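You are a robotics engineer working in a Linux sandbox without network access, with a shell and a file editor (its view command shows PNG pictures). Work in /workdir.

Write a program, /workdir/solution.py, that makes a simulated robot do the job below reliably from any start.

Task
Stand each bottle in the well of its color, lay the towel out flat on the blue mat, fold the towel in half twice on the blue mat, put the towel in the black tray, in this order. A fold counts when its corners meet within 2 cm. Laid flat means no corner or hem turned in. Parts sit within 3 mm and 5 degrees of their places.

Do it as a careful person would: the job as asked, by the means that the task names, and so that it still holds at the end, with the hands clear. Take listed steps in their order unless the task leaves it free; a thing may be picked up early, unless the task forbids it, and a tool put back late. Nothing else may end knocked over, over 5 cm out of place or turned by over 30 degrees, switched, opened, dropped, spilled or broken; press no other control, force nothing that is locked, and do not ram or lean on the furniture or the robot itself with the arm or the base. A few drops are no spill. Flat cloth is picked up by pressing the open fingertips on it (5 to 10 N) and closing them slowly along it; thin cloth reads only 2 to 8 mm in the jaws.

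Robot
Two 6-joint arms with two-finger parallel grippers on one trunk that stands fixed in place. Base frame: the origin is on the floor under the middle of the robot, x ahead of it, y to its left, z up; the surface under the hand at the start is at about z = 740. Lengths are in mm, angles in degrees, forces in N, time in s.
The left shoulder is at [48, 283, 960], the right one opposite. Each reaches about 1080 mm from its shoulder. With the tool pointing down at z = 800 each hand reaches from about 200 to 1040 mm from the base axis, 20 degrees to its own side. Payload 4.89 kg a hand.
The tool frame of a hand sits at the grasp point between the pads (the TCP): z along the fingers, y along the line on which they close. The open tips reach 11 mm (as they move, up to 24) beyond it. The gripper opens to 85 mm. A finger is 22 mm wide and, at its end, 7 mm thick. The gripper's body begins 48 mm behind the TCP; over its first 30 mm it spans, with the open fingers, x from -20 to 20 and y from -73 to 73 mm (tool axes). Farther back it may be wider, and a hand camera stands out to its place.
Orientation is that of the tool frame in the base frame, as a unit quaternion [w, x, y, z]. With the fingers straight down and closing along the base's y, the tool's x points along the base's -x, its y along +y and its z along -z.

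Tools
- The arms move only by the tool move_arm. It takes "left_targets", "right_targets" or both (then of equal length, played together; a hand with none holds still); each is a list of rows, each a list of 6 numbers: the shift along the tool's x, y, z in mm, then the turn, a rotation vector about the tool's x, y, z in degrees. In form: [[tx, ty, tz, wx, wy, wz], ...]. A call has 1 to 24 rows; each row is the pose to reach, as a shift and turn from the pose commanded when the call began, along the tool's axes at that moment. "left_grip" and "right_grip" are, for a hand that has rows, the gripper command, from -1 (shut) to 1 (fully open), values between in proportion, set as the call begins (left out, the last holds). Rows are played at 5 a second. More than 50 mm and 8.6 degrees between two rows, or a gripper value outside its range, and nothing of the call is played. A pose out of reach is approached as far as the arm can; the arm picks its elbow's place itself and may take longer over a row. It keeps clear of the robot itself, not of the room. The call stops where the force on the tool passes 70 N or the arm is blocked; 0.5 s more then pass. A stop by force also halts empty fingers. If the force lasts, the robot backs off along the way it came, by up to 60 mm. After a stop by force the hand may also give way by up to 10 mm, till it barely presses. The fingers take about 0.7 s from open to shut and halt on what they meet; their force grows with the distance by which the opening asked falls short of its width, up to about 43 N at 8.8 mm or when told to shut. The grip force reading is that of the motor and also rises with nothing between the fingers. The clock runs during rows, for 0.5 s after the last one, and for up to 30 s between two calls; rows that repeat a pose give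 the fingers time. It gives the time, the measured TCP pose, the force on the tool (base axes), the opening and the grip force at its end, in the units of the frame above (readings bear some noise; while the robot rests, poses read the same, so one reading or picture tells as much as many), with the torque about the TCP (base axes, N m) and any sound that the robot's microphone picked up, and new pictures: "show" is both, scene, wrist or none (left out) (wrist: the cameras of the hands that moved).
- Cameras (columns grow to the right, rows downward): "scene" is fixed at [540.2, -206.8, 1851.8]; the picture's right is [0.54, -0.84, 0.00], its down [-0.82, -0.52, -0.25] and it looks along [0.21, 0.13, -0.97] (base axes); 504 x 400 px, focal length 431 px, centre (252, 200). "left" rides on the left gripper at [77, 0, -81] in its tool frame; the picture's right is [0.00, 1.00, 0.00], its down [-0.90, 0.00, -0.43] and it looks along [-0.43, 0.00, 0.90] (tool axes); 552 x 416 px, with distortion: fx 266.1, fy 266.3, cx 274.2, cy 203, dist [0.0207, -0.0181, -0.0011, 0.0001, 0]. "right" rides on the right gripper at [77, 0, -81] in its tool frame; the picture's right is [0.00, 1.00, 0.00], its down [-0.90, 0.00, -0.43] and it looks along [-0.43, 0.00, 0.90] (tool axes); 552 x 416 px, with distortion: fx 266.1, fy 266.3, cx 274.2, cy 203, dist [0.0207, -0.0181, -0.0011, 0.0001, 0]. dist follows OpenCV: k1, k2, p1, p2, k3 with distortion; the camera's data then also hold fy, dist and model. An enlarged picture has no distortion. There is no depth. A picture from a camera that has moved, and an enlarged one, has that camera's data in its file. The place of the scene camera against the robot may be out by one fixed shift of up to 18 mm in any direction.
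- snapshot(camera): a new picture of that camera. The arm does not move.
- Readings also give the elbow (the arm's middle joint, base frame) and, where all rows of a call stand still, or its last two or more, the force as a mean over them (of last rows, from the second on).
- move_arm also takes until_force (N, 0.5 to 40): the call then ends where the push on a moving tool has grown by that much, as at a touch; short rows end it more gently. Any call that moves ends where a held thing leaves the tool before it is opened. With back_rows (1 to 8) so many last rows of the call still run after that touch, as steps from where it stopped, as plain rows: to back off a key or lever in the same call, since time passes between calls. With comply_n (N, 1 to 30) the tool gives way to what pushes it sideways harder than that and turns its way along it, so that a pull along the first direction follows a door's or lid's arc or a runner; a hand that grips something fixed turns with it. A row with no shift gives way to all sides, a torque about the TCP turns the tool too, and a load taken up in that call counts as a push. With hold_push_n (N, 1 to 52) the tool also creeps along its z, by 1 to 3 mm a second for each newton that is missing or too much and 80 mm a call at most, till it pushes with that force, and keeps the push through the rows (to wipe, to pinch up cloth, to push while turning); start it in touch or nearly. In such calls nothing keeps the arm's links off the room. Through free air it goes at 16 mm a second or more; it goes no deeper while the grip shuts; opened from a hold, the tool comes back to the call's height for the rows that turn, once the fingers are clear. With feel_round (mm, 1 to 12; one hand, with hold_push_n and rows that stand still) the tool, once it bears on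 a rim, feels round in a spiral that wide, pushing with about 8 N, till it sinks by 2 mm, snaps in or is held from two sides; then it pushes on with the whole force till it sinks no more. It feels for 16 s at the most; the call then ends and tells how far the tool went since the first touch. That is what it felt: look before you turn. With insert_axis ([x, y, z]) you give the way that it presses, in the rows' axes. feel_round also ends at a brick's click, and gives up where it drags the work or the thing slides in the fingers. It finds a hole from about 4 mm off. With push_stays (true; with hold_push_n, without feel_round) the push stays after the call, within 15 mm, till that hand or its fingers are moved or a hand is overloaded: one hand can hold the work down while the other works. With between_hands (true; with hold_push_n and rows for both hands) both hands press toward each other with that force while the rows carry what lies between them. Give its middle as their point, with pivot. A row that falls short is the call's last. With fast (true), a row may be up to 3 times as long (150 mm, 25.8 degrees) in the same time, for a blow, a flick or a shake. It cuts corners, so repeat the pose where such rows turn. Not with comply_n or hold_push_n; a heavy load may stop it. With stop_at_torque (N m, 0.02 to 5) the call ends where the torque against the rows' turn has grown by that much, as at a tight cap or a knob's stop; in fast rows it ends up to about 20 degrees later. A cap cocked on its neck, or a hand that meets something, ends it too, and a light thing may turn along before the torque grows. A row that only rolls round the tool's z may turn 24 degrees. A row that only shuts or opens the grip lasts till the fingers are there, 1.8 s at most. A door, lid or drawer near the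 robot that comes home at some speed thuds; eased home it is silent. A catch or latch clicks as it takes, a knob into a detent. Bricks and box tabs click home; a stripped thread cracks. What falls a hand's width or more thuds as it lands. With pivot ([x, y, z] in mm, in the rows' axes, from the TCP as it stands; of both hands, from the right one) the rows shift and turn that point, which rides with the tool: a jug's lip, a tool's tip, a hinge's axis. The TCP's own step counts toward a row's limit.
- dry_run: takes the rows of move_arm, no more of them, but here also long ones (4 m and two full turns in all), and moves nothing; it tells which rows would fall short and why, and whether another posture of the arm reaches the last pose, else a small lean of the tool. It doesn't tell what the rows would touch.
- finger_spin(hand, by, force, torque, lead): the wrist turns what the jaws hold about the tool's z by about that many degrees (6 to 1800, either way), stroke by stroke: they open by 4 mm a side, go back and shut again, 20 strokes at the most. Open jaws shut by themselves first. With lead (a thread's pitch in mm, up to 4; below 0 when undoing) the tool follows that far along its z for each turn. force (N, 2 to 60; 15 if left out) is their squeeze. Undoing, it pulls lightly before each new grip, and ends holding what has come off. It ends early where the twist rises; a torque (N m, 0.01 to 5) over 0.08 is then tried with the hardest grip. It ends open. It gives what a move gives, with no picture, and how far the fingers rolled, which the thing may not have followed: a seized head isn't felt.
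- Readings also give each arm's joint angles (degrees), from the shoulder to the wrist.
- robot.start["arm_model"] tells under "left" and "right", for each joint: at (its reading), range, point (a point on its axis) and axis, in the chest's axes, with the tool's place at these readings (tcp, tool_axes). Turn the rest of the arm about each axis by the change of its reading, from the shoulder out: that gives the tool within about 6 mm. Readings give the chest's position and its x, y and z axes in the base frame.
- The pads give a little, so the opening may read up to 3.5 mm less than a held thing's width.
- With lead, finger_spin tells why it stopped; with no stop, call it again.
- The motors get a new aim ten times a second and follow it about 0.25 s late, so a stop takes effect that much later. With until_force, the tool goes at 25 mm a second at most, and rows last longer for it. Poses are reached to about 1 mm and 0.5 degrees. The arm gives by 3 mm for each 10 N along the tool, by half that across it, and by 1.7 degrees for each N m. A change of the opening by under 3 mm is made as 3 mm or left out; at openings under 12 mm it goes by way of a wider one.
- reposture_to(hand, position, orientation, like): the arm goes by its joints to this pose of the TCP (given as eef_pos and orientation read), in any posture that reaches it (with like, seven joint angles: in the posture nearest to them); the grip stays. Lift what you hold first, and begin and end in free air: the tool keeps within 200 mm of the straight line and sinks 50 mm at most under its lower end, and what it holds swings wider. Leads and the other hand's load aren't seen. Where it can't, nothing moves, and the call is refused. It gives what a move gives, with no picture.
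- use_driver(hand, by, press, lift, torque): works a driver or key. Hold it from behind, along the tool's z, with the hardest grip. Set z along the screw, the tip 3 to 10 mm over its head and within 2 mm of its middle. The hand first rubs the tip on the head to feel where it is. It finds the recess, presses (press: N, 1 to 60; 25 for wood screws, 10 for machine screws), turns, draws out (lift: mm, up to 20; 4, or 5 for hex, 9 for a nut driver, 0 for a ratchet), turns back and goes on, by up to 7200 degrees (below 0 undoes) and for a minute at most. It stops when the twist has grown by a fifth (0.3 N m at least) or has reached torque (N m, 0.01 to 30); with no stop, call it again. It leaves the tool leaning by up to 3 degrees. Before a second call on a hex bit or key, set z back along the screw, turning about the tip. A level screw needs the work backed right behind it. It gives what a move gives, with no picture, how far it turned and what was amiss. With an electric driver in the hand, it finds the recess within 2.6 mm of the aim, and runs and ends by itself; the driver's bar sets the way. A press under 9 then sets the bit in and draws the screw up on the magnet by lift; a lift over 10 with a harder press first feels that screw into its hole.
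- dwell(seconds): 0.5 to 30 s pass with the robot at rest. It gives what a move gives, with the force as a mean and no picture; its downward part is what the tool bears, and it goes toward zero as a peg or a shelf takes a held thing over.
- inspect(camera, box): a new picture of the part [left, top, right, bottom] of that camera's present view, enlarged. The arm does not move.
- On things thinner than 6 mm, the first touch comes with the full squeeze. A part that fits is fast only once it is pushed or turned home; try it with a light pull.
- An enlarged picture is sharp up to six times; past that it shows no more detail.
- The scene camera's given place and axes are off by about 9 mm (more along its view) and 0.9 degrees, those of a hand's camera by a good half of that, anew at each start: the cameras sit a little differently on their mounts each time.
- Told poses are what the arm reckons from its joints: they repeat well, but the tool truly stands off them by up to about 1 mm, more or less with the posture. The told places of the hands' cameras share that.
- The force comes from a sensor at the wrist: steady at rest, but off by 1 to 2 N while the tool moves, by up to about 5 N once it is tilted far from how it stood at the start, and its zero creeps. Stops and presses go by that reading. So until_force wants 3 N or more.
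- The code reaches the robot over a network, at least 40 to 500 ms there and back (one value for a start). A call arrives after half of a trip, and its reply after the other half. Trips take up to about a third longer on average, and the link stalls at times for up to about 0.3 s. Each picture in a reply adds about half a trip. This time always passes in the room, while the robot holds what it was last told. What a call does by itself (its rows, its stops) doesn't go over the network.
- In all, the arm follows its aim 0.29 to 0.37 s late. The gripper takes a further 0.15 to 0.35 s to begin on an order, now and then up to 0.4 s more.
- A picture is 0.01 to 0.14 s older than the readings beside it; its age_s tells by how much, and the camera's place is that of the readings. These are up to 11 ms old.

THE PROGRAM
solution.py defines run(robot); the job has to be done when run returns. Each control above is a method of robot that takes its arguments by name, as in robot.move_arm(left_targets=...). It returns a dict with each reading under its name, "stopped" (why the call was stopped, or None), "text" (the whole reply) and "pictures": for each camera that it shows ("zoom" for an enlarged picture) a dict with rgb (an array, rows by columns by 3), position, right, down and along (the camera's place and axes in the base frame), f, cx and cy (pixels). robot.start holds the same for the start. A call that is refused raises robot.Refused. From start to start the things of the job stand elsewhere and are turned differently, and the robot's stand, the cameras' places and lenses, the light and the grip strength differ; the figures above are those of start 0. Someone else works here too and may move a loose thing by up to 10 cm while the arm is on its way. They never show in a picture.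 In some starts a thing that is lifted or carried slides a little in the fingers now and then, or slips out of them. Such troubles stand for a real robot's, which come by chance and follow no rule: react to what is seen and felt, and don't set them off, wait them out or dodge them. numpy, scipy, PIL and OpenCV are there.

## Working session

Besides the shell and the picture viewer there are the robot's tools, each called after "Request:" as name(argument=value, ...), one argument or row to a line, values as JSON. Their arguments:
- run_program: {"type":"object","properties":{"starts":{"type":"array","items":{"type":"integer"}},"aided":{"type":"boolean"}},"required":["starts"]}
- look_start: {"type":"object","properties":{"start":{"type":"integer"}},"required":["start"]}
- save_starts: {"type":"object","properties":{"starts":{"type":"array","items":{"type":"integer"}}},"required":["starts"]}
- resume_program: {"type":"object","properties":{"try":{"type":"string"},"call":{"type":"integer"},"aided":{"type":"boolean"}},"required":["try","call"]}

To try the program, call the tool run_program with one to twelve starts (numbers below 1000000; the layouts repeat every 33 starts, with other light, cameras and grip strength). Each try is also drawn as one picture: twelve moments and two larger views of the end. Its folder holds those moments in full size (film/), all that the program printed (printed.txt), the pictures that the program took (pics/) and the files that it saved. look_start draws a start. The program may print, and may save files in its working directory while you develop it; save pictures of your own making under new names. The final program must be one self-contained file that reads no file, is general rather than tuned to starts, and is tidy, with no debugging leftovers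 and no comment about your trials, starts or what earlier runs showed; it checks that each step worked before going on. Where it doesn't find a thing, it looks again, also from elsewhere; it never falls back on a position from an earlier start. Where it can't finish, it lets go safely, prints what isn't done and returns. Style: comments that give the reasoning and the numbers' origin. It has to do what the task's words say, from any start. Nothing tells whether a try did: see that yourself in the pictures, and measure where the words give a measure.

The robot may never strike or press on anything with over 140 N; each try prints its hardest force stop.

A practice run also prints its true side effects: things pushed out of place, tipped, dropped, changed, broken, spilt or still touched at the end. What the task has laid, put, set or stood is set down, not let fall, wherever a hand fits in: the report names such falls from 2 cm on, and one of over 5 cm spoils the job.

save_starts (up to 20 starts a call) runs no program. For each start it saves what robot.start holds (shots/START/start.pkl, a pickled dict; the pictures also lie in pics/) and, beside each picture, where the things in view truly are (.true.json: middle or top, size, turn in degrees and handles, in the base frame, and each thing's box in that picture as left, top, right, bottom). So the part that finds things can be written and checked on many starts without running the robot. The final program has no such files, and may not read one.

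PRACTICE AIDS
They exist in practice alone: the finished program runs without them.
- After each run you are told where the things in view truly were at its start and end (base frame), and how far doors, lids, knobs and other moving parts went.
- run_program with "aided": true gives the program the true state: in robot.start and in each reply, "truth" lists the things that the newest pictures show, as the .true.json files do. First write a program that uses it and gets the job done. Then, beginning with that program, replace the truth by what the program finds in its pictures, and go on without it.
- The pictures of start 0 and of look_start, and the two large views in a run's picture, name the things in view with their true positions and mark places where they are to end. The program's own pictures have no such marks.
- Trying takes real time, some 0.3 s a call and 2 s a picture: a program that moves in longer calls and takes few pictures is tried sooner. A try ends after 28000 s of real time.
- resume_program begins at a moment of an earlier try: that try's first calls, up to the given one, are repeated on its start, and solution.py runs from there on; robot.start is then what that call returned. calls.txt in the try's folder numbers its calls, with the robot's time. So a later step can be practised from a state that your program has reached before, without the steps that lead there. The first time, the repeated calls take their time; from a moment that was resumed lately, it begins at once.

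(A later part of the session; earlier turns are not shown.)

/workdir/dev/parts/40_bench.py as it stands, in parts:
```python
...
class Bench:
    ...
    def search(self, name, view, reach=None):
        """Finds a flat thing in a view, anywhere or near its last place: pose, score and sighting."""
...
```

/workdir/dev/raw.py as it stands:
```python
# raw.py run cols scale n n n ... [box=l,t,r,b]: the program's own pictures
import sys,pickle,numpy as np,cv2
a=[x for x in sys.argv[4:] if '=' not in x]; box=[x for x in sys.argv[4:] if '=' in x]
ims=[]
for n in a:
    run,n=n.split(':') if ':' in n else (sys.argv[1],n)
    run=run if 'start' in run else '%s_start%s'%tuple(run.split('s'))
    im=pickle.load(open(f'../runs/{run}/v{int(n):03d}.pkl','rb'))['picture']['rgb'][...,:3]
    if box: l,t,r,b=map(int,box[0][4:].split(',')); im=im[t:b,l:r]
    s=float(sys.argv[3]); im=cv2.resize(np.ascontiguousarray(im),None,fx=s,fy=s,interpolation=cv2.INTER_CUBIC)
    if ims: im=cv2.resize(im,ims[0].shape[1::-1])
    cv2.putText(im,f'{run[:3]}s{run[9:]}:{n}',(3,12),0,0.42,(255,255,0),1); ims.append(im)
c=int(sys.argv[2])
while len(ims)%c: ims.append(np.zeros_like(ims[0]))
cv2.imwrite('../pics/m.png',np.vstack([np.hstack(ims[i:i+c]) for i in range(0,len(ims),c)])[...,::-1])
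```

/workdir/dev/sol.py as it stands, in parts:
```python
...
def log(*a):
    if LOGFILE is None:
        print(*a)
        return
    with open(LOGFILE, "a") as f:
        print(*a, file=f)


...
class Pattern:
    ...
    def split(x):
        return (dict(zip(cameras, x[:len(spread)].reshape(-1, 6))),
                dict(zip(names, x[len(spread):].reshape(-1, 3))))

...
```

Request:
run_program(
  starts=[0,1,2,3,4,5,6,7,8,9,10,11],
  aided=true,
)

```text
start 0: the program ran to its end; ended at 616 s after 197 calls; force stops 0; side effects: none; picture: runs/091_start0/film.png
truly, at the start (base frame, mm): color wheel caddy middle [679.0, -420.0, 758.0], turned 174.0 degrees; white squeeze bottle middle [763.0, 25.0, 798.0], turned 161.0 degrees; red squeeze bottle middle [891.0, -103.0, 798.0], turned -124.0 degrees; orange squeeze bottle middle [690.0, -121.0, 798.0], turned 110.0 degrees; yellow squeeze bottle middle [929.0, 96.0, 798.0], turned 71.0 degrees; green squeeze bottle middle [799.0, 85.0, 798.0], turned 108.0 degrees; blue squeeze bottle middle [785.0, -202.0, 798.0], turned -51.0 degrees; purple squeeze bottle middle [769.0, -78.0, 798.0], turned 33.0 degrees; towel middle [829.0, 377.0, 761.0], its own corners [[791.0, 335.0, 741.0], [929.0, 346.0, 754.0], [869.0, 404.0, 753.0], [686.0, 426.0, 741.0]], 27% lying open; blue mat top [815.0, -15.0, 742.0], turned -90.0 degrees; linen tray top [910.0, -429.0, 744.0], turned -101.0 degrees
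truly, at the end (base frame, mm): color wheel caddy middle [679.0, -420.0, 758.0], turned 174.0 degrees; white squeeze bottle middle [680.0, -420.0, 804.0], turned 156.0 degrees; red squeeze bottle middle [647.0, -463.0, 804.0], turned -102.0 degrees; orange squeeze bottle middle [625.0, -415.0, 804.0], turned 110.0 degrees; yellow squeeze bottle middle [657.0, -370.0, 804.0], turned -171.0 degrees; green squeeze bottle middle [712.0, -376.0, 804.0], turned 148.0 degrees; blue squeeze bottle middle [734.0, -426.0, 804.0], turned -53.0 degrees; purple squeeze bottle middle [702.0, -471.0, 804.0], turned -14.0 degrees; towel middle [829.0, 377.0, 761.0], its own corners [[791.0, 335.0, 741.0], [929.0, 346.0, 754.0], [869.0, 404.0, 753.0], [686.0, 426.0, 741.0]], 27% lying open; blue mat top [815.0, -15.0, 742.0], turned -90.0 degrees; linen tray top [910.0, -429.0, 744.0], turned -101.0 degrees
left over [] 615.9 661.2651491165161

start 1: the program ran to its end; ended at 358 s after 127 calls; force stops 0; side effects: none; picture: runs/091_start1/film.png
truly, at the start (base frame, mm): color wheel caddy middle [723.0, -368.0, 758.0], turned 89.0 degrees; white squeeze bottle middle [771.0, 6.0, 798.0], turned -98.0 degrees; red squeeze bottle middle [864.0, -176.0, 798.0], turned -167.0 degrees; orange squeeze bottle middle [879.0, 90.0, 798.0], turned -173.0 degrees; yellow squeeze bottle middle [725.0, -118.0, 798.0], turned -20.0 degrees; green squeeze bottle middle [675.0, -195.0, 798.0], turned -89.0 degrees; blue squeeze bottle middle [861.0, -99.0, 798.0], turned -84.0 degrees; purple squeeze bottle middle [785.0, -135.0, 798.0], turned 167.0 degrees; towel middle [798.0, 367.0, 760.0], its own corners [[776.0, 340.0, 741.0], [904.0, 348.0, 751.0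], [845.0, 394.0, 756.0], [673.0, 427.0, 741.0]], 27% lying open; blue mat top [815.0, -15.0, 742.0], turned -90.0 degrees; linen tray top [944.0, -385.0, 744.0], turned -87.0 degrees
truly, at the end (base frame, mm): color wheel caddy middle [723.0, -368.0, 758.0], turned 89.0 degrees; white squeeze bottle middle [724.0, -368.0, 804.0], turned -98.0 degrees; red squeeze bottle middle [675.0, -339.0, 804.0], turned 58.0 degrees; orange squeeze bottle middle [723.0, -313.0, 804.0], turned 107.0 degrees; yellow squeeze bottle middle [772.0, -341.0, 804.0], turned -20.0 degrees; green squeeze bottle middle [770.0, -396.0, 804.0], turned -69.0 degrees; blue squeeze bottle middle [722.0, -424.0, 804.0], turned -166.0 degrees; purple squeeze bottle middle [676.0, -395.0, 804.0], turned -153.0 degrees; towel middle [798.0, 367.0, 760.0], its own corners [[776.0, 340.0, 741.0], [904.0, 348.0, 751.0], [845.0, 394.0, 756.0], [673.0, 427.0, 741.0]], 27% lying open; blue mat top [815.0, -15.0, 742.0], turned -90.0 degrees; linen tray top [944.0, -385.0, 744.0], turned -87.0 degrees
left over [] 357.6 451.36233162879944

start 2: the program ran to its end; ended at 850 s after 298 calls; force stops 0; side effects: none; picture: runs/091_start2/film.png
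truly, at the start (base frame, mm): color wheel caddy middle [690.0, -366.0, 758.0], turned 178.0 degrees; white squeeze bottle middle [859.0, -111.0, 798.0], turned 165.0 degrees; red squeeze bottle middle [760.0, -115.0, 798.0], turned 153.0 degrees; orange squeeze bottle middle [933.0, 46.0, 798.0], turned 43.0 degrees; yellow squeeze bottle middle [804.0, -26.0, 798.0], turned -64.0 degrees; green squeeze bottle middle [799.0, 82.0, 798.0], turned -109.0 degrees; blue squeeze bottle middle [729.0, 30.0, 798.0], turned 82.0 degrees; purple squeeze bottle middle [662.0, -106.0, 798.0], turned -164.0 degrees; towel middle [852.0, 342.0, 762.0], its own corners [[831.0, 327.0, 741.0], [929.0, 234.0, 758.0], [930.0, 335.0, 754.0], [761.0, 457.0, 741.0]], 27% lying open; blue mat top [815.0, -15.0, 742.0], turned -90.0 degrees; linen tray top [903.0, -422.0, 744.0], turned -94.0 degrees
truly, at the end (base frame, mm): color wheel caddy middle [690.0, -366.0, 758.0], turned 178.0 degrees; white squeeze bottle middle [690.0, -367.0, 804.0], turned 165.0 degrees; red squeeze bottle middle [661.0, -413.0, 804.0], turned 148.0 degrees; orange squeeze bottle middle [897.0, -265.0, 756.0], turned -94.0 degrees; yellow squeeze bottle middle [664.0, -317.0, 804.0], turned -102.0 degrees; green squeeze bottle middle [718.0, -319.0, 804.0], turned -109.0 degrees; blue squeeze bottle middle [916.0, -365.0, 761.0], turned 89.0 degrees; purple squeeze bottle middle [717.0, -414.0, 804.0], turned 155.0 degrees; towel middle [852.0, 342.0, 762.0], its own corners [[831.0, 327.0, 741.0], [929.0, 234.0, 758.0], [930.0, 335.0, 754.0], [761.0, 457.0, 741.0]], 27% lying open; blue mat top [815.0, -15.0, 742.0], turned -90.0 degrees; linen tray top [903.0, -422.0, 744.0], turned -94.0 degrees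; black tray middle [903.0, -422.0, 752.0], turned -94.0 degrees; leaflet middle [1208.0, -121.0, 873.0], turned -90.0 degrees
dev stop

start 3: the program ran to its end; ended at 404 s after 141 calls; force stops 0; side effects: none; picture: runs/091_start3/film.png
truly, at the start (base frame, mm): color wheel caddy middle [710.0, -389.0, 758.0], turned -174.0 degrees; white squeeze bottle middle [932.0, 129.0, 798.0], turned -58.0 degrees; red squeeze bottle middle [789.0, -11.0, 798.0], turned 36.0 degrees; orange squeeze bottle middle [715.0, -142.0, 798.0], turned 64.0 degrees; yellow squeeze bottle middle [794.0, -77.0, 798.0], turned 123.0 degrees; green squeeze bottle middle [928.0, 43.0, 798.0], turned 68.0 degrees; blue squeeze bottle middle [794.0, 66.0, 798.0], turned -152.0 degrees; purple squeeze bottle middle [652.0, -159.0, 798.0], turned -11.0 degrees; towel middle [890.0, 364.0, 759.0], its own corners [[856.0, 343.0, 751.0], [952.0, 255.0, 756.0], [1015.0, 427.0, 758.0], [798.0, 493.0, 741.0]], 30% lying open; blue mat top [815.0, -15.0, 742.0], turned -90.0 degrees; linen tray top [956.0, -417.0, 744.0], turned -98.0 degrees
truly, at the end (base frame, mm): color wheel caddy middle [710.0, -389.0, 758.0], turned -174.0 degrees; white squeeze bottle middle [711.0, -390.0, 804.0], turned -58.0 degrees; red squeeze bottle middle [688.0, -438.0, 804.0], turned 91.0 degrees; orange squeeze bottle middle [656.0, -396.0, 804.0], turned -48.0 degrees; yellow squeeze bottle middle [679.0, -345.0, 804.0], turned 168.0 degrees; green squeeze bottle middle [732.0, -338.0, 804.0], turned 53.0 degrees; blue squeeze bottle middle [766.0, -384.0, 804.0], turned -147.0 degrees; purple squeeze bottle middle [743.0, -433.0, 804.0], turned 5.0 degrees; towel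 middle [890.0, 364.0, 759.0], its own corners [[856.0, 343.0, 751.0], [952.0, 255.0, 756.0], [1015.0, 427.0, 758.0], [798.0, 493.0, 741.0]], 30% lying open; blue mat top [815.0, -15.0, 742.0], turned -90.0 degrees; linen tray top [956.0, -417.0, 744.0], turned -98.0 degrees
left over [] 403.9 495.6404902935028

start 4: the program ran to its end; ended at 413 s after 143 calls; force stops 0; side effects: none; picture: runs/091_start4/film.png
truly, at the start (base frame, mm): color wheel caddy middle [693.0, -436.0, 758.0], turned 88.0 degrees; white squeeze bottle middle [701.0, -139.0, 798.0], turned 84.0 degrees; red squeeze bottle middle [766.0, 0.0, 798.0], turned -154.0 degrees; orange squeeze bottle middle [904.0, 131.0, 798.0], turned 166.0 degrees; yellow squeeze bottle middle [815.0, -135.0, 798.0], turned 47.0 degrees; green squeeze bottle middle [756.0, 160.0, 798.0], turned 78.0 degrees; blue squeeze bottle middle [678.0, 102.0, 798.0], turned -140.0 degrees; purple squeeze bottle middle [701.0, -197.0, 798.0], turned 146.0 degrees; towel middle [806.0, 361.0, 760.0], its own corners [[756.0, 321.0, 741.0], [879.0, 249.0, 758.0], [842.0, 353.0, 770.0], [731.0, 487.0, 741.0]], 28% lying open; blue mat top [815.0, -15.0, 742.0], turned -90.0 degrees; linen tray top [954.0, -403.0, 744.0], turned -85.0 degrees; black tray middle [954.0, -403.0, 752.0], turned -85.0 degrees
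truly, at the end (base frame, mm): color wheel caddy middle [693.0, -436.0, 758.0], turned 88.0 degrees; white squeeze bottle middle [693.0, -436.0, 804.0], turned 83.0 degrees; red squeeze bottle middle [647.0, -407.0, 804.0], turned -164.0 degrees; orange squeeze bottle middle [695.0, -380.0, 804.0], turned -94.0 degrees; yellow squeeze bottle middle [742.0, -410.0, 804.0], turned 47.0 degrees; green squeeze bottle middle [739.0, -464.0, 804.0], turned 102.0 degrees; blue squeeze bottle middle [692.0, -491.0, 804.0], turned -65.0 degrees; purple squeeze bottle middle [645.0, -461.0, 804.0], turned -173.0 degrees; towel middle [806.0, 361.0, 760.0], its own corners [[756.0, 321.0, 741.0], [879.0, 249.0, 758.0], [842.0, 353.0, 770.0], [731.0, 487.0, 741.0]], 28% lying open; blue mat top [815.0, -15.0, 742.0], turned -90.0 degrees; linen tray top [954.0, -403.0, 744.0], turned -85.0 degrees
left over [] 412.7 511.01361203193665

start 5: the program ran to its end; ended at 675 s after 214 calls; force stops 0; side effects: none; picture: runs/091_start5/film.png
truly, at the start (base frame, mm): color wheel caddy middle [695.0, -408.0, 758.0], turned -2.0 degrees; white squeeze bottle middle [820.0, -8.0, 798.0], turned 113.0 degrees; red squeeze bottle middle [689.0, -5.0, 798.0], turned 55.0 degrees; orange squeeze bottle middle [919.0, 44.0, 798.0], turned 146.0 degrees; yellow squeeze bottle middle [777.0, -130.0, 798.0], turned -28.0 degrees; green squeeze bottle middle [698.0, -209.0, 798.0], turned -144.0 degrees; blue squeeze bottle middle [895.0, -192.0, 798.0], turned -36.0 degrees; purple squeeze bottle middle [766.0, 95.0, 798.0], turned 118.0 degrees; towel middle [831.0, 358.0, 758.0], its own corners [[804.0, 334.0, 741.0], [924.0, 279.0, 760.0], [873.0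, 384.0, 762.0], [700.0, 447.0, 741.0]], 30% lying open; blue mat top [815.0, -15.0, 742.0], turned -90.0 degrees; linen tray top [938.0, -395.0, 744.0], turned -94.0 degrees
truly, at the end (base frame, mm): color wheel caddy middle [695.0, -408.0, 758.0], turned -2.0 degrees; white squeeze bottle middle [695.0, -410.0, 804.0], turned 116.0 degrees; red squeeze bottle middle [726.0, -361.0, 804.0], turned 56.0 degrees; orange squeeze bottle middle [751.0, -410.0, 804.0], turned 20.0 degrees; yellow squeeze bottle middle [720.0, -458.0, 804.0], turned -60.0 degrees; green squeeze bottle middle [665.0, -455.0, 804.0], turned -139.0 degrees; blue squeeze bottle middle [696.0, -377.0, 832.0], turned -28.0 degrees; purple squeeze bottle middle [668.0, -358.0, 804.0], turned 67.0 degrees; towel middle [831.0, 358.0, 758.0], its own corners [[804.0, 334.0, 741.0], [924.0, 279.0, 760.0], [873.0, 384.0, 762.0], [700.0, 447.0, 741.0]], 30% lying open; blue mat top [815.0, -15.0, 742.0], turned -90.0 degrees; linen tray top [938.0, -395.0, 744.0], turned -94.0 degrees
left over [10] 675.0 710.915787935257

start 6: the program ran to its end; ended at 309 s after 100 calls; force stops 0; side effects: none; picture: runs/091_start6/film.png
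truly, at the start (base frame, mm): color wheel caddy middle [690.0, -405.0, 758.0], turned 20.0 degrees; white squeeze bottle middle [710.0, 31.0, 798.0], turned -84.0 degrees; red squeeze bottle middle [873.0, -92.0, 798.0], turned -60.0 degrees; orange squeeze bottle middle [803.0, -39.0, 798.0], turned 178.0 degrees; yellow squeeze bottle middle [661.0, -163.0, 798.0], turned -113.0 degrees; green squeeze bottle middle [782.0, -185.0, 798.0], turned 141.0 degrees; blue squeeze bottle middle [910.0, -33.0, 798.0], turned -14.0 degrees; purple squeeze bottle middle [907.0, 31.0, 798.0], turned 125.0 degrees; towel middle [850.0, 327.0, 759.0], its own corners [[832.0, 312.0, 746.0], [934.0, 236.0, 760.0], [895.0, 340.0, 762.0], [785.0, 448.0, 741.0]], 28% lying open; blue mat top [815.0, -15.0, 742.0], turned -90.0 degrees; linen tray top [927.0, -408.0, 744.0], turned -86.0 degrees; black tray middle [927.0, -408.0, 752.0], turned -86.0 degrees
truly, at the end (base frame, mm): color wheel caddy middle [690.0, -405.0, 758.0], turned 20.0 degrees; white squeeze bottle middle [689.0, -405.0, 804.0], turned -85.0 degrees; red squeeze bottle middle [700.0, -350.0, 804.0], turned -113.0 degrees; orange squeeze bottle middle [742.0, -386.0, 804.0], turned -167.0 degrees; yellow squeeze bottle middle [733.0, -441.0, 804.0], turned -117.0 degrees; green squeeze bottle middle [681.0, -459.0, 804.0], turned 158.0 degrees; blue squeeze bottle middle [639.0, -424.0, 804.0], turned 11.0 degrees; purple squeeze bottle middle [648.0, -369.0, 804.0], turned 54.0 degrees; towel middle [850.0, 327.0, 759.0], its own corners [[832.0, 312.0, 746.0], [934.0, 236.0, 760.0], [895.0, 340.0, 762.0], [785.0, 448.0, 741.0]], 28% lying open; blue mat top [815.0, -15.0, 742.0], turned -90.0 degrees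; linen tray top [927.0, -408.0, 744.0], turned -86.0 degrees
left over [] 308.3 385.70501351356506

start 7: the program ran to its end; ended at 371 s after 134 calls; force stops 0; side effects: none; picture: runs/091_start7/film.png
truly, at the start (base frame, mm): color wheel caddy middle [698.0, -274.0, 758.0], turned 5.0 degrees; white squeeze bottle middle [829.0, -21.0, 798.0], turned -14.0 degrees; red squeeze bottle middle [792.0, 219.0, 798.0], turned -25.0 degrees; orange squeeze bottle middle [881.0, 89.0, 798.0], turned -19.0 degrees; yellow squeeze bottle middle [742.0, -77.0, 798.0], turned 162.0 degrees; green squeeze bottle middle [715.0, 33.0, 798.0], turned -51.0 degrees; blue squeeze bottle middle [897.0, -123.0, 798.0], turned -82.0 degrees; purple squeeze bottle middle [898.0, 180.0, 798.0], turned 145.0 degrees; towel middle [839.0, 439.0, 760.0], its own corners [[813.0, 428.0, 741.0], [897.0, 342.0, 753.0], [871.0, 454.0, 755.0], [743.0, 556.0, 741.0]], 27% lying open; blue mat top [815.0, 35.0, 742.0], turned -90.0 degrees; linen tray top [928.0, -374.0, 744.0], turned -80.0 degrees
truly, at the end (base frame, mm): color wheel caddy middle [702.0, -273.0, 758.0], turned 4.0 degrees; white squeeze bottle middle [700.0, -274.0, 804.0], turned -23.0 degrees; red squeeze bottle middle [725.0, -222.0, 804.0], turned 26.0 degrees; orange squeeze bottle middle [756.0, -268.0, 804.0], turned -2.0 degrees; yellow squeeze bottle middle [732.0, -319.0, 804.0], turned 131.0 degrees; green squeeze bottle middle [679.0, -322.0, 804.0], turned -51.0 degrees; blue squeeze bottle middle [647.0, -278.0, 804.0], turned -96.0 degrees; purple squeeze bottle middle [669.0, -227.0, 804.0], turned 94.0 degrees; towel middle [839.0, 439.0, 760.0], its own corners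 [[813.0, 428.0, 741.0], [897.0, 342.0, 753.0], [871.0, 454.0, 755.0], [743.0, 556.0, 741.0]], 27% lying open; blue mat top [815.0, 35.0, 742.0], turned -90.0 degrees; linen tray top [928.0, -374.0, 744.0], turned -80.0 degrees
left over [] 370.5 434.652051448822

start 8: the program ran to its end; ended at 310 s after 106 calls; force stops 0; side effects: none; picture: runs/091_start8/film.png
truly, at the start (base frame, mm): color wheel caddy middle [691.0, -313.0, 758.0], turned 72.0 degrees; white squeeze bottle middle [777.0, 51.0, 798.0], turned -9.0 degrees; red squeeze bottle middle [745.0, -79.0, 798.0], turned 143.0 degrees; orange squeeze bottle middle [740.0, -11.0, 798.0], turned -87.0 degrees; yellow squeeze bottle middle [810.0, -14.0, 798.0], turned 105.0 degrees; green squeeze bottle middle [704.0, 158.0, 798.0], turned 130.0 degrees; blue squeeze bottle middle [938.0, -6.0, 798.0], turned -38.0 degrees; purple squeeze bottle middle [859.0, -101.0, 798.0], turned 75.0 degrees; towel middle [764.0, 382.0, 762.0], its own corners [[719.0, 348.0, 741.0], [842.0, 291.0, 761.0], [876.0, 458.0, 741.0], [688.0, 482.0, 741.0]], 27% lying open; blue mat top [815.0, 35.0, 742.0], turned -90.0 degrees; linen tray top [944.0, -333.0, 744.0], turned -88.0 degrees
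truly, at the end (base frame, mm): color wheel caddy middle [691.0, -313.0, 758.0], turned 72.0 degrees; white squeeze bottle middle [691.0, -313.0, 804.0], turned -9.0 degrees; red squeeze bottle middle [654.0, -272.0, 804.0], turned -102.0 degrees; orange squeeze bottle middle [707.0, -260.0, 804.0], turned -36.0 degrees; yellow squeeze bottle middle [744.0, -300.0, 804.0], turned 101.0 degrees; green squeeze bottle middle [728.0, -352.0, 804.0], turned 115.0 degrees; blue squeeze bottle middle [673.0, -364.0, 804.0], turned -125.0 degrees; purple squeeze bottle middle [637.0, -324.0, 804.0], turned 94.0 degrees; towel middle [764.0, 382.0, 762.0], its own corners [[719.0, 348.0, 741.0], [842.0, 291.0, 761.0], [876.0, 458.0, 741.0], [688.0, 482.0, 741.0]], 27% lying open; blue mat top [815.0, 35.0, 742.0], turned -90.0 degrees; linen tray top [944.0, -333.0, 744.0], turned -88.0 degrees
left over [] 310.1 375.01390051841736

start 9: the program ran to its end; ended at 378 s after 119 calls; force stops 0; side effects: none; picture: runs/091_start9/film.png
truly, at the start (base frame, mm): color wheel caddy middle [721.0, -391.0, 758.0], turned -92.0 degrees; white squeeze bottle middle [831.0, -99.0, 798.0], turned 65.0 degrees; red squeeze bottle middle [638.0, -69.0, 798.0], turned 61.0 degrees; orange squeeze bottle middle [720.0, -184.0, 798.0], turned 61.0 degrees; yellow squeeze bottle middle [852.0, 0.0, 798.0], turned -179.0 degrees; green squeeze bottle middle [693.0, 76.0, 798.0], turned -117.0 degrees; blue squeeze bottle middle [775.0, 137.0, 798.0], turned -41.0 degrees; purple squeeze bottle middle [713.0, -97.0, 798.0], turned 95.0 degrees; towel middle [777.0, 366.0, 761.0], its own corners [[734.0, 341.0, 741.0], [851.0, 258.0, 759.0], [852.0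, 363.0, 744.0], [698.0, 460.0, 741.0]], 25% lying open; blue mat top [815.0, -15.0, 742.0], turned -90.0 degrees; linen tray top [932.0, -390.0, 744.0], turned -90.0 degrees; black tray middle [932.0, -390.0, 752.0], turned -90.0 degrees
truly, at the end (base frame, mm): color wheel caddy middle [721.0, -391.0, 758.0], turned -92.0 degrees; white squeeze bottle middle [721.0, -391.0, 804.0], turned 65.0 degrees; red squeeze bottle middle [768.0, -420.0, 804.0], turned 51.0 degrees; orange squeeze bottle middle [720.0, -446.0, 804.0], turned 14.0 degrees; yellow squeeze bottle middle [673.0, -417.0, 804.0], turned 177.0 degrees; green squeeze bottle middle [674.0, -362.0, 804.0], turned -122.0 degrees; blue squeeze bottle middle [721.0, -337.0, 804.0], turned -111.0 degrees; purple squeeze bottle middle [769.0, -365.0, 804.0], turned 123.0 degrees; towel middle [777.0, 366.0, 761.0], its own corners [[734.0, 341.0, 741.0], [851.0, 258.0, 759.0], [852.0, 363.0, 744.0], [698.0, 460.0, 741.0]], 25% lying open; blue mat top [815.0, -15.0, 742.0], turned -90.0 degrees; linen tray top [932.0, -390.0, 744.0], turned -90.0 degrees
left over [] 377.9 465.0138373374939

start 10: the program ran to its end; ended at 449 s after 160 calls; force stops 0; side effects: none; picture: runs/091_start10/film.png
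truly, at the start (base frame, mm): color wheel caddy middle [697.0, -379.0, 758.0], turned -12.0 degrees; white squeeze bottle middle [735.0, -35.0, 798.0], turned -141.0 degrees; red squeeze bottle middle [655.0, -185.0, 798.0], turned 75.0 degrees; orange squeeze bottle middle [669.0, 60.0, 798.0], turned -150.0 degrees; yellow squeeze bottle middle [822.0, 56.0, 798.0], turned -75.0 degrees; green squeeze bottle middle [934.0, 105.0, 798.0], turned -31.0 degrees; blue squeeze bottle middle [632.0, -15.0, 798.0], turned 62.0 degrees; purple squeeze bottle middle [921.0, -139.0, 798.0], turned 57.0 degrees; towel middle [752.0, 317.0, 762.0], its own corners [[711.0, 265.0, 747.0], [834.0, 234.0, 763.0], [795.0, 325.0, 767.0], [633.0, 419.0, 741.0]], 26% lying open; blue mat top [815.0, -15.0, 742.0], turned -90.0 degrees; linen tray top [944.0, -391.0, 744.0], turned -87.0 degrees
truly, at the end (base frame, mm): color wheel caddy middle [697.0, -379.0, 758.0], turned -12.0 degrees; white squeeze bottle middle [699.0, -378.0, 804.0], turned -142.0 degrees; red squeeze bottle middle [734.0, -337.0, 804.0], turned -131.0 degrees; orange squeeze bottle middle [751.0, -392.0, 804.0], turned -148.0 degrees; yellow squeeze bottle middle [715.0, -432.0, 804.0], turned -20.0 degrees; green squeeze bottle middle [661.0, -420.0, 804.0], turned -61.0 degrees; blue squeeze bottle middle [643.0, -367.0, 804.0], turned 62.0 degrees; purple squeeze bottle middle [681.0, -327.0, 804.0], turned 50.0 degrees; towel middle [752.0, 317.0, 762.0], its own corners [[711.0, 265.0, 747.0], [834.0, 234.0, 763.0], [795.0, 325.0, 767.0], [633.0, 419.0, 741.0]], 26% lying open; blue mat top [815.0, -15.0, 742.0], turned -90.0 degrees; linen tray top [944.0, -391.0, 744.0], turned -87.0 degrees
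left over [] 449.0 548.1797835826874

start 11: the program ran to its end; ended at 411 s after 135 calls; force stops 0; side effects: none; picture: runs/091_start11/film.png
truly, at the start (base frame, mm): color wheel caddy middle [702.0, -361.0, 758.0], turned 177.0 degrees; white squeeze bottle middle [962.0, -4.0, 798.0], turned 103.0 degrees; red squeeze bottle middle [921.0, -77.0, 798.0], turned 145.0 degrees; orange squeeze bottle middle [737.0, -36.0, 798.0], turned -82.0 degrees; yellow squeeze bottle middle [744.0, -187.0, 798.0], turned -107.0 degrees; green squeeze bottle middle [833.0, 16.0, 798.0], turned 41.0 degrees; blue squeeze bottle middle [846.0, 98.0, 798.0], turned -76.0 degrees; purple squeeze bottle middle [665.0, -50.0, 798.0], turned -145.0 degrees; towel middle [840.0, 364.0, 763.0], its own corners [[789.0, 339.0, 741.0], [916.0, 265.0, 760.0], [915.0, 353.0, 753.0], [754.0, 469.0, 742.0]], 25% lying open; blue mat top [815.0, -15.0, 742.0], turned -90.0 degrees; linen tray top [925.0, -419.0, 744.0], turned -87.0 degrees; black tray middle [925.0, -419.0, 752.0], turned -87.0 degrees
truly, at the end (base frame, mm): color wheel caddy middle [703.0, -361.0, 758.0], turned 177.0 degrees; white squeeze bottle middle [703.0, -360.0, 804.0], turned 103.0 degrees; red squeeze bottle middle [672.0, -407.0, 804.0], turned -140.0 degrees; orange squeeze bottle middle [647.0, -357.0, 804.0], turned -64.0 degrees; yellow squeeze bottle middle [677.0, -312.0, 804.0], turned -137.0 degrees; green squeeze bottle middle [732.0, -314.0, 804.0], turned 21.0 degrees; blue squeeze bottle middle [758.0, -364.0, 804.0], turned 104.0 degrees; purple squeeze bottle middle [727.0, -410.0, 804.0], turned 110.0 degrees; towel middle [840.0, 364.0, 763.0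], its own corners [[789.0, 339.0, 741.0], [916.0, 265.0, 760.0], [915.0, 353.0, 753.0], [754.0, 469.0, 742.0]], 25% lying open; blue mat top [815.0, -15.0, 742.0], turned -90.0 degrees; linen tray top [925.0, -419.0, 744.0], turned -87.0 degrees
left over [] 410.4 472.5872163772583
```

```bash
cd /workdir/runs; cat > ../dev/ds.py <<'E'
import sys,glob,re
for d in sorted(glob.glob(f'/workdir/runs/{sys.argv[1]}_start*'),key=lambda s:int(s.split('start')[1])):
    if len(sys.argv)>2 and d.split('start')[1] not in sys.argv[2:]: continue
    out=[];on=None;last=''
    for l in open(d+'/log.txt'):
        if l.startswith('DROPPED'): on=l.split()[1]; out.append('\n   DROP '+on)
        elif 'held thing left' in l: out.append('[slip]')
        elif l.startswith('== bottle'): cur=l.split()[2]
        elif on and l.startswith('bottle '+on):
            m=re.search(r'foot=array\(\[(.*?)\]\), axis=array\(\[(.*?)\]',l)
            s='(%s|%s)'%(','.join(str(round(float(x))) for x in m[1].split(',')),m[2].replace(' ','')) if m else 'NONE'
            if s!=last: out.append(s)
            last=s
        elif on and cur==on and l.startswith('plan'): out.append('P'+re.sub(r"np.float64|np.int64|[()' \n]",'',l[4:]).replace('right','R').replace('left','L'))
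        elif on and l.startswith('drag'): out.append('D'+('none' if 'None' in l else l[l.rindex('array')+6:].strip().replace(' ','')[:-2]))
    print(d.split('/')[-1],' '.join(out)[:1500])
E
python3 ../dev/ds.py 091
```

```text
091_start0 [slip] 
   DROP yellow (726,-292,756|-0.2,1.,0.) (726,-293,756|-0.2,1.,0.) PR,180,0.0,36.0,turn (756,15,759|-0.8,-0.5,0.) PR,180,37.5,36.0,stand 
   DROP red (690,-331,754|0.1,1.,0.) (690,-332,756|0.1,1.,-0.) PR,0,45.0,20.0,stand PR,10,0,72.0,well [slip] [slip] [slip] [slip]
091_start1 
   DROP red (796,-223,755|-0.,-0.8,0.6) PR,0,22.5,20.0,stand PR,10,0,72.0,well 
   DROP blue (777,-234,751|0.,-0.7,0.7) (778,-233,751|-0.,-0.7,0.7) PR,0,10.0,36.0,stand (779,-190,742|0.,0.,1.) PR,10,0,72.0,well
091_start2 
   DROP orange (709,-274,764|1.,-0.,-0.1) (711,-273,759|1.,-0.,-0.) PNone D[[-0.,-1.,0. (792,-254,759|1.,-0.,-0.) PNone D[[-0.,-1.,0. [slip] (819,-249,758|1.,0.,0.) 
   DROP blue (703,-319,795|1.,-0.,-0.) (707,-319,793|1.,-0.,-0.) PNone D[[-0.,-1.,0. (749,-308,807|0.9,-0.,-0.4) PNone D[[-0.,-1.,0. (812,-318,762|1.,-0.,-0.) PNone D[[-0.,-1.,0. D[[0.,-1.,0. D[[0.,-1.,0. D[[0.,-1.,0. D[[0.,-1.,0. (856,-344,763|1.,-0.,-0.) PNone D[[-0.,-1.,0. (853,-355,761|1.,-0.,0.) PNone D[[-0.,-1.,0. (853,-366,761|1.,-0.,0.) PNone Dnone (860,-365,766|1.,-0.,-0.1) (857,-366,762|1.,-0.,-0.) PNone Dnone (860,-365,766|1.,-0.,-0.1) D[[-0.1,-1.,0. D[[-0.1,-1.,0. D[[-0.1,-1.,0. D[[-0.1,-1.,0. (854,-366,762|1.,-0.,0.) PNone Dnone (861,-365,766|1.,-0.,-0.1) (853,-366,761|1.,-0.,0.) PNone Dnone (861,-365,767|1.,-0.,-0.1) (854,-366,761|1.,-0.,0.) PNone Dnone (860,-365,766|1.,-0.,-0.) (853,-366,761|1.,-0.,0.) PNone Dnone (861,-365,767|1.,-0.,-0.1) D[[-0.1,-1.,0. D[[-0.1,-1.,0.
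091_start3 
   DROP orange (724,-380,799|0.8,0.6,-0.1) (725,-379,794|0.8,0.6,-0.) PR,0,45.0,20.0,stand (747,-193,742|0.,0.,1.) PR,10,0,72.0,well 
   DROP purple (656,-255,758|-0.1,1.,0.) (657,-255,758|-0.1,1.,-0.) PR,0,45.0,52.0,stand PR,10,0,72.0,well
091_start4 
   DROP orange (708,-387,800|-1.,0.1,-0.) (708,-381,792|-1.,0.,0.) PR,180,0.0,52.0,turn (868,-176,758|-1.,-0.3,0.) PL,0,30.0,52.0,stand 
   DROP purple (697,-296,756|0.,1.,0.) (698,-296,755|0.,1.,0.) PR,0,45.0,36.0,stand PR,10,0,72.0,well
091_start5 
   DROP orange (750,-403,789|0.3,-1.,-0.) (750,-403,786|0.3,-1.,0.) PNone D[[-1.,-0.3,0. (684,-539,757|0.5,-0.8,-0.1) PR,0,45.0,36.0,stand 
   DROP blue NONE
091_start6 
   DROP red (741,-315,777|0.,0.,1.) (742,-315,776|0.,0.,1.) PR,0,0,72.0,well 
   DROP green (736,-327,777|0.,0.,1.) (736,-324,776|-0.,-0.,1.) PR,10,0,72.0,well
091_start7 
   DROP blue (870,-212,755|-0.8,-0.6,0.2) (871,-212,755|-0.8,-0.6,0.2) PNone D[[-0.6,0.8,0. (888,-196,755|-0.8,-0.6,0.) PR,180,0.0,20.0,turn (902,-86,756|-0.9,-0.4,0.) PR,180,45.0,36.0,stand PR,10,0,72.0,well
091_start8 
   DROP red (815,-166,761|0.1,-1.,-0.) (816,-165,760|0.1,-1.,-0.1) PR,180,30.0,20.0,stand PR,10,0,72.0,well 
   DROP blue (779,-208,740|0.,0.,1.) PR,10,0,72.0,well
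091_start9 [slip] 
   DROP orange (722,-311,778|0.,-0.,1.) (723,-311,776|-0.,-0.,1.) PR,0,0,72.0,well [slip] (724,-310,778|0.,-0.,1.) (725,-310,776|-0.,-0.,1.) PR,0,0,72.0,well [slip] 
   DROP purple (714,-97,742|0.,0.,1.) PR,20,0,72.0,well
091_start10 
   DROP red (692,-328,788|-1.,0.2,0.) (692,-330,792|-1.,0.2,-0.) PR,180,0.0,52.0,turn (764,-171,757|-0.9,-0.3,0.) PR,180,45.0,52.0,stand PR,10,0,72.0,well 
   DROP purple (725,-366,783|-0.,-0.3,1.) (725,-366,782|-0.,-0.3,1.) (725,-366,783|-0.,-0.3,1.) (727,-366,779|-0.,-0.3,1.) PR,310,0,72.0,well
091_start11 
   DROP orange (733,-223,755|-0.1,-0.8,0.5) PR,0,15.0,20.0,stand (745,-189,742|0.,0.,1.) PR,10,0,72.0,well 
   DROP purple (723,-278,752|0.,1.,0.) (723,-274,757|0.,1.,-0.) PR,0,45.0,20.0,stand PR,10,0,72.0,well
```

```bash
cd /workdir/dev; grep -n "DROPPED blue" -A26 ../runs/091_start5/log.txt | cut -c1-250 | grep -v stands; n=$(grep "DROPPED blue" -A4 ../runs/091_start5/log.txt | grep -m1 view | awk '{print $2}'); echo $n; python3 raw.py 091_start5 3 0.85 $n $((n+2)) $((n+4)) $((n+6)) $((n+8)) $((n+7))
```

```text
207:DROPPED blue [12. 25.]
208-  [#87 270.9s/317] R[ 745.1 -407.9 1009.8] e[ 0.3  0.4 -0.2] F[0.1 0.2 0.9] w85.3 {'right_grip': 1.0} 
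209-  view 46 right
210-caddy [ 695.5 -408.1   -2.1] 164 0.85 ([695.0, -408.0, 758.0], -2.0, 0)
218-  [#88 274.5s/320] R[ 469.5 -519.6  999.4] e[-0.5  0.4 -0.6] F[-0.2  0.3  0.7] w85.3  
219-  view 47 scene
220-  view 48 scene
221-  [#90 279.1s/326] L[ 704.1  224.8 1059.8] e[-0.2 -0.4 -0.2] F[0.3 0.1 0.5] w85.3 R[ 794.7 -215.5 1061.2] e[ 0.4 -0.7  1.2] F[-0.4 -0.2  0.8] w85.3 {'left_grip': 1.0, 'right_grip': 1.0} 
222-  view 49 left
223-  view 50 right
224-  [#91 282.1s/330] L[ 794.4  125.8 1059. ] e[ 0.1  0.6 -1. ] F[ 0.3 -0.3  0. ] w85.3 R[ 704.7 -314.7 1060.7] e[0.4 0.1 0.7] F[0.3 0.4 1. ] w85.3 {'left_grip': 1.0, 'right_grip': 1.0} 
225-  view 51 left
226-  view 52 right
227-  [#92 285.6s/333] L[ 684.8   25.8 1061.6] e[0.5 0.6 1.6] F[1.2 0.3 0.3] w85.3 R[ 675.7 -538.1 1060.4] e[ 0.2 -0.   0.4] F[ 0.1 -0.3  0.5] w85.3 {'left_grip': 1.0, 'right_grip': 1.0} 
228-  view 53 left
229-  view 54 right
230-bottle orange Bottle(color=7, foot=array([ 778.9, -190.6,  742. ]), axis=array([0., 0., 1.])) 0.98 ([779.0, -189.0, 798.0], 30.0, 0)
231-fallen? blue 0.5 None 0.0
232-bottle blue None 0.5 ([696.0, -377.0, 832.0], -28.0, 0)
233-bottle green Bottle(color=9, foot=array([ 698.6, -209.7,  742. ]), axis=array([0., 0., 1.])) 0.9999999999999999 ([698.0, -209.0, 798.0], -144.0, 0)
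46
```

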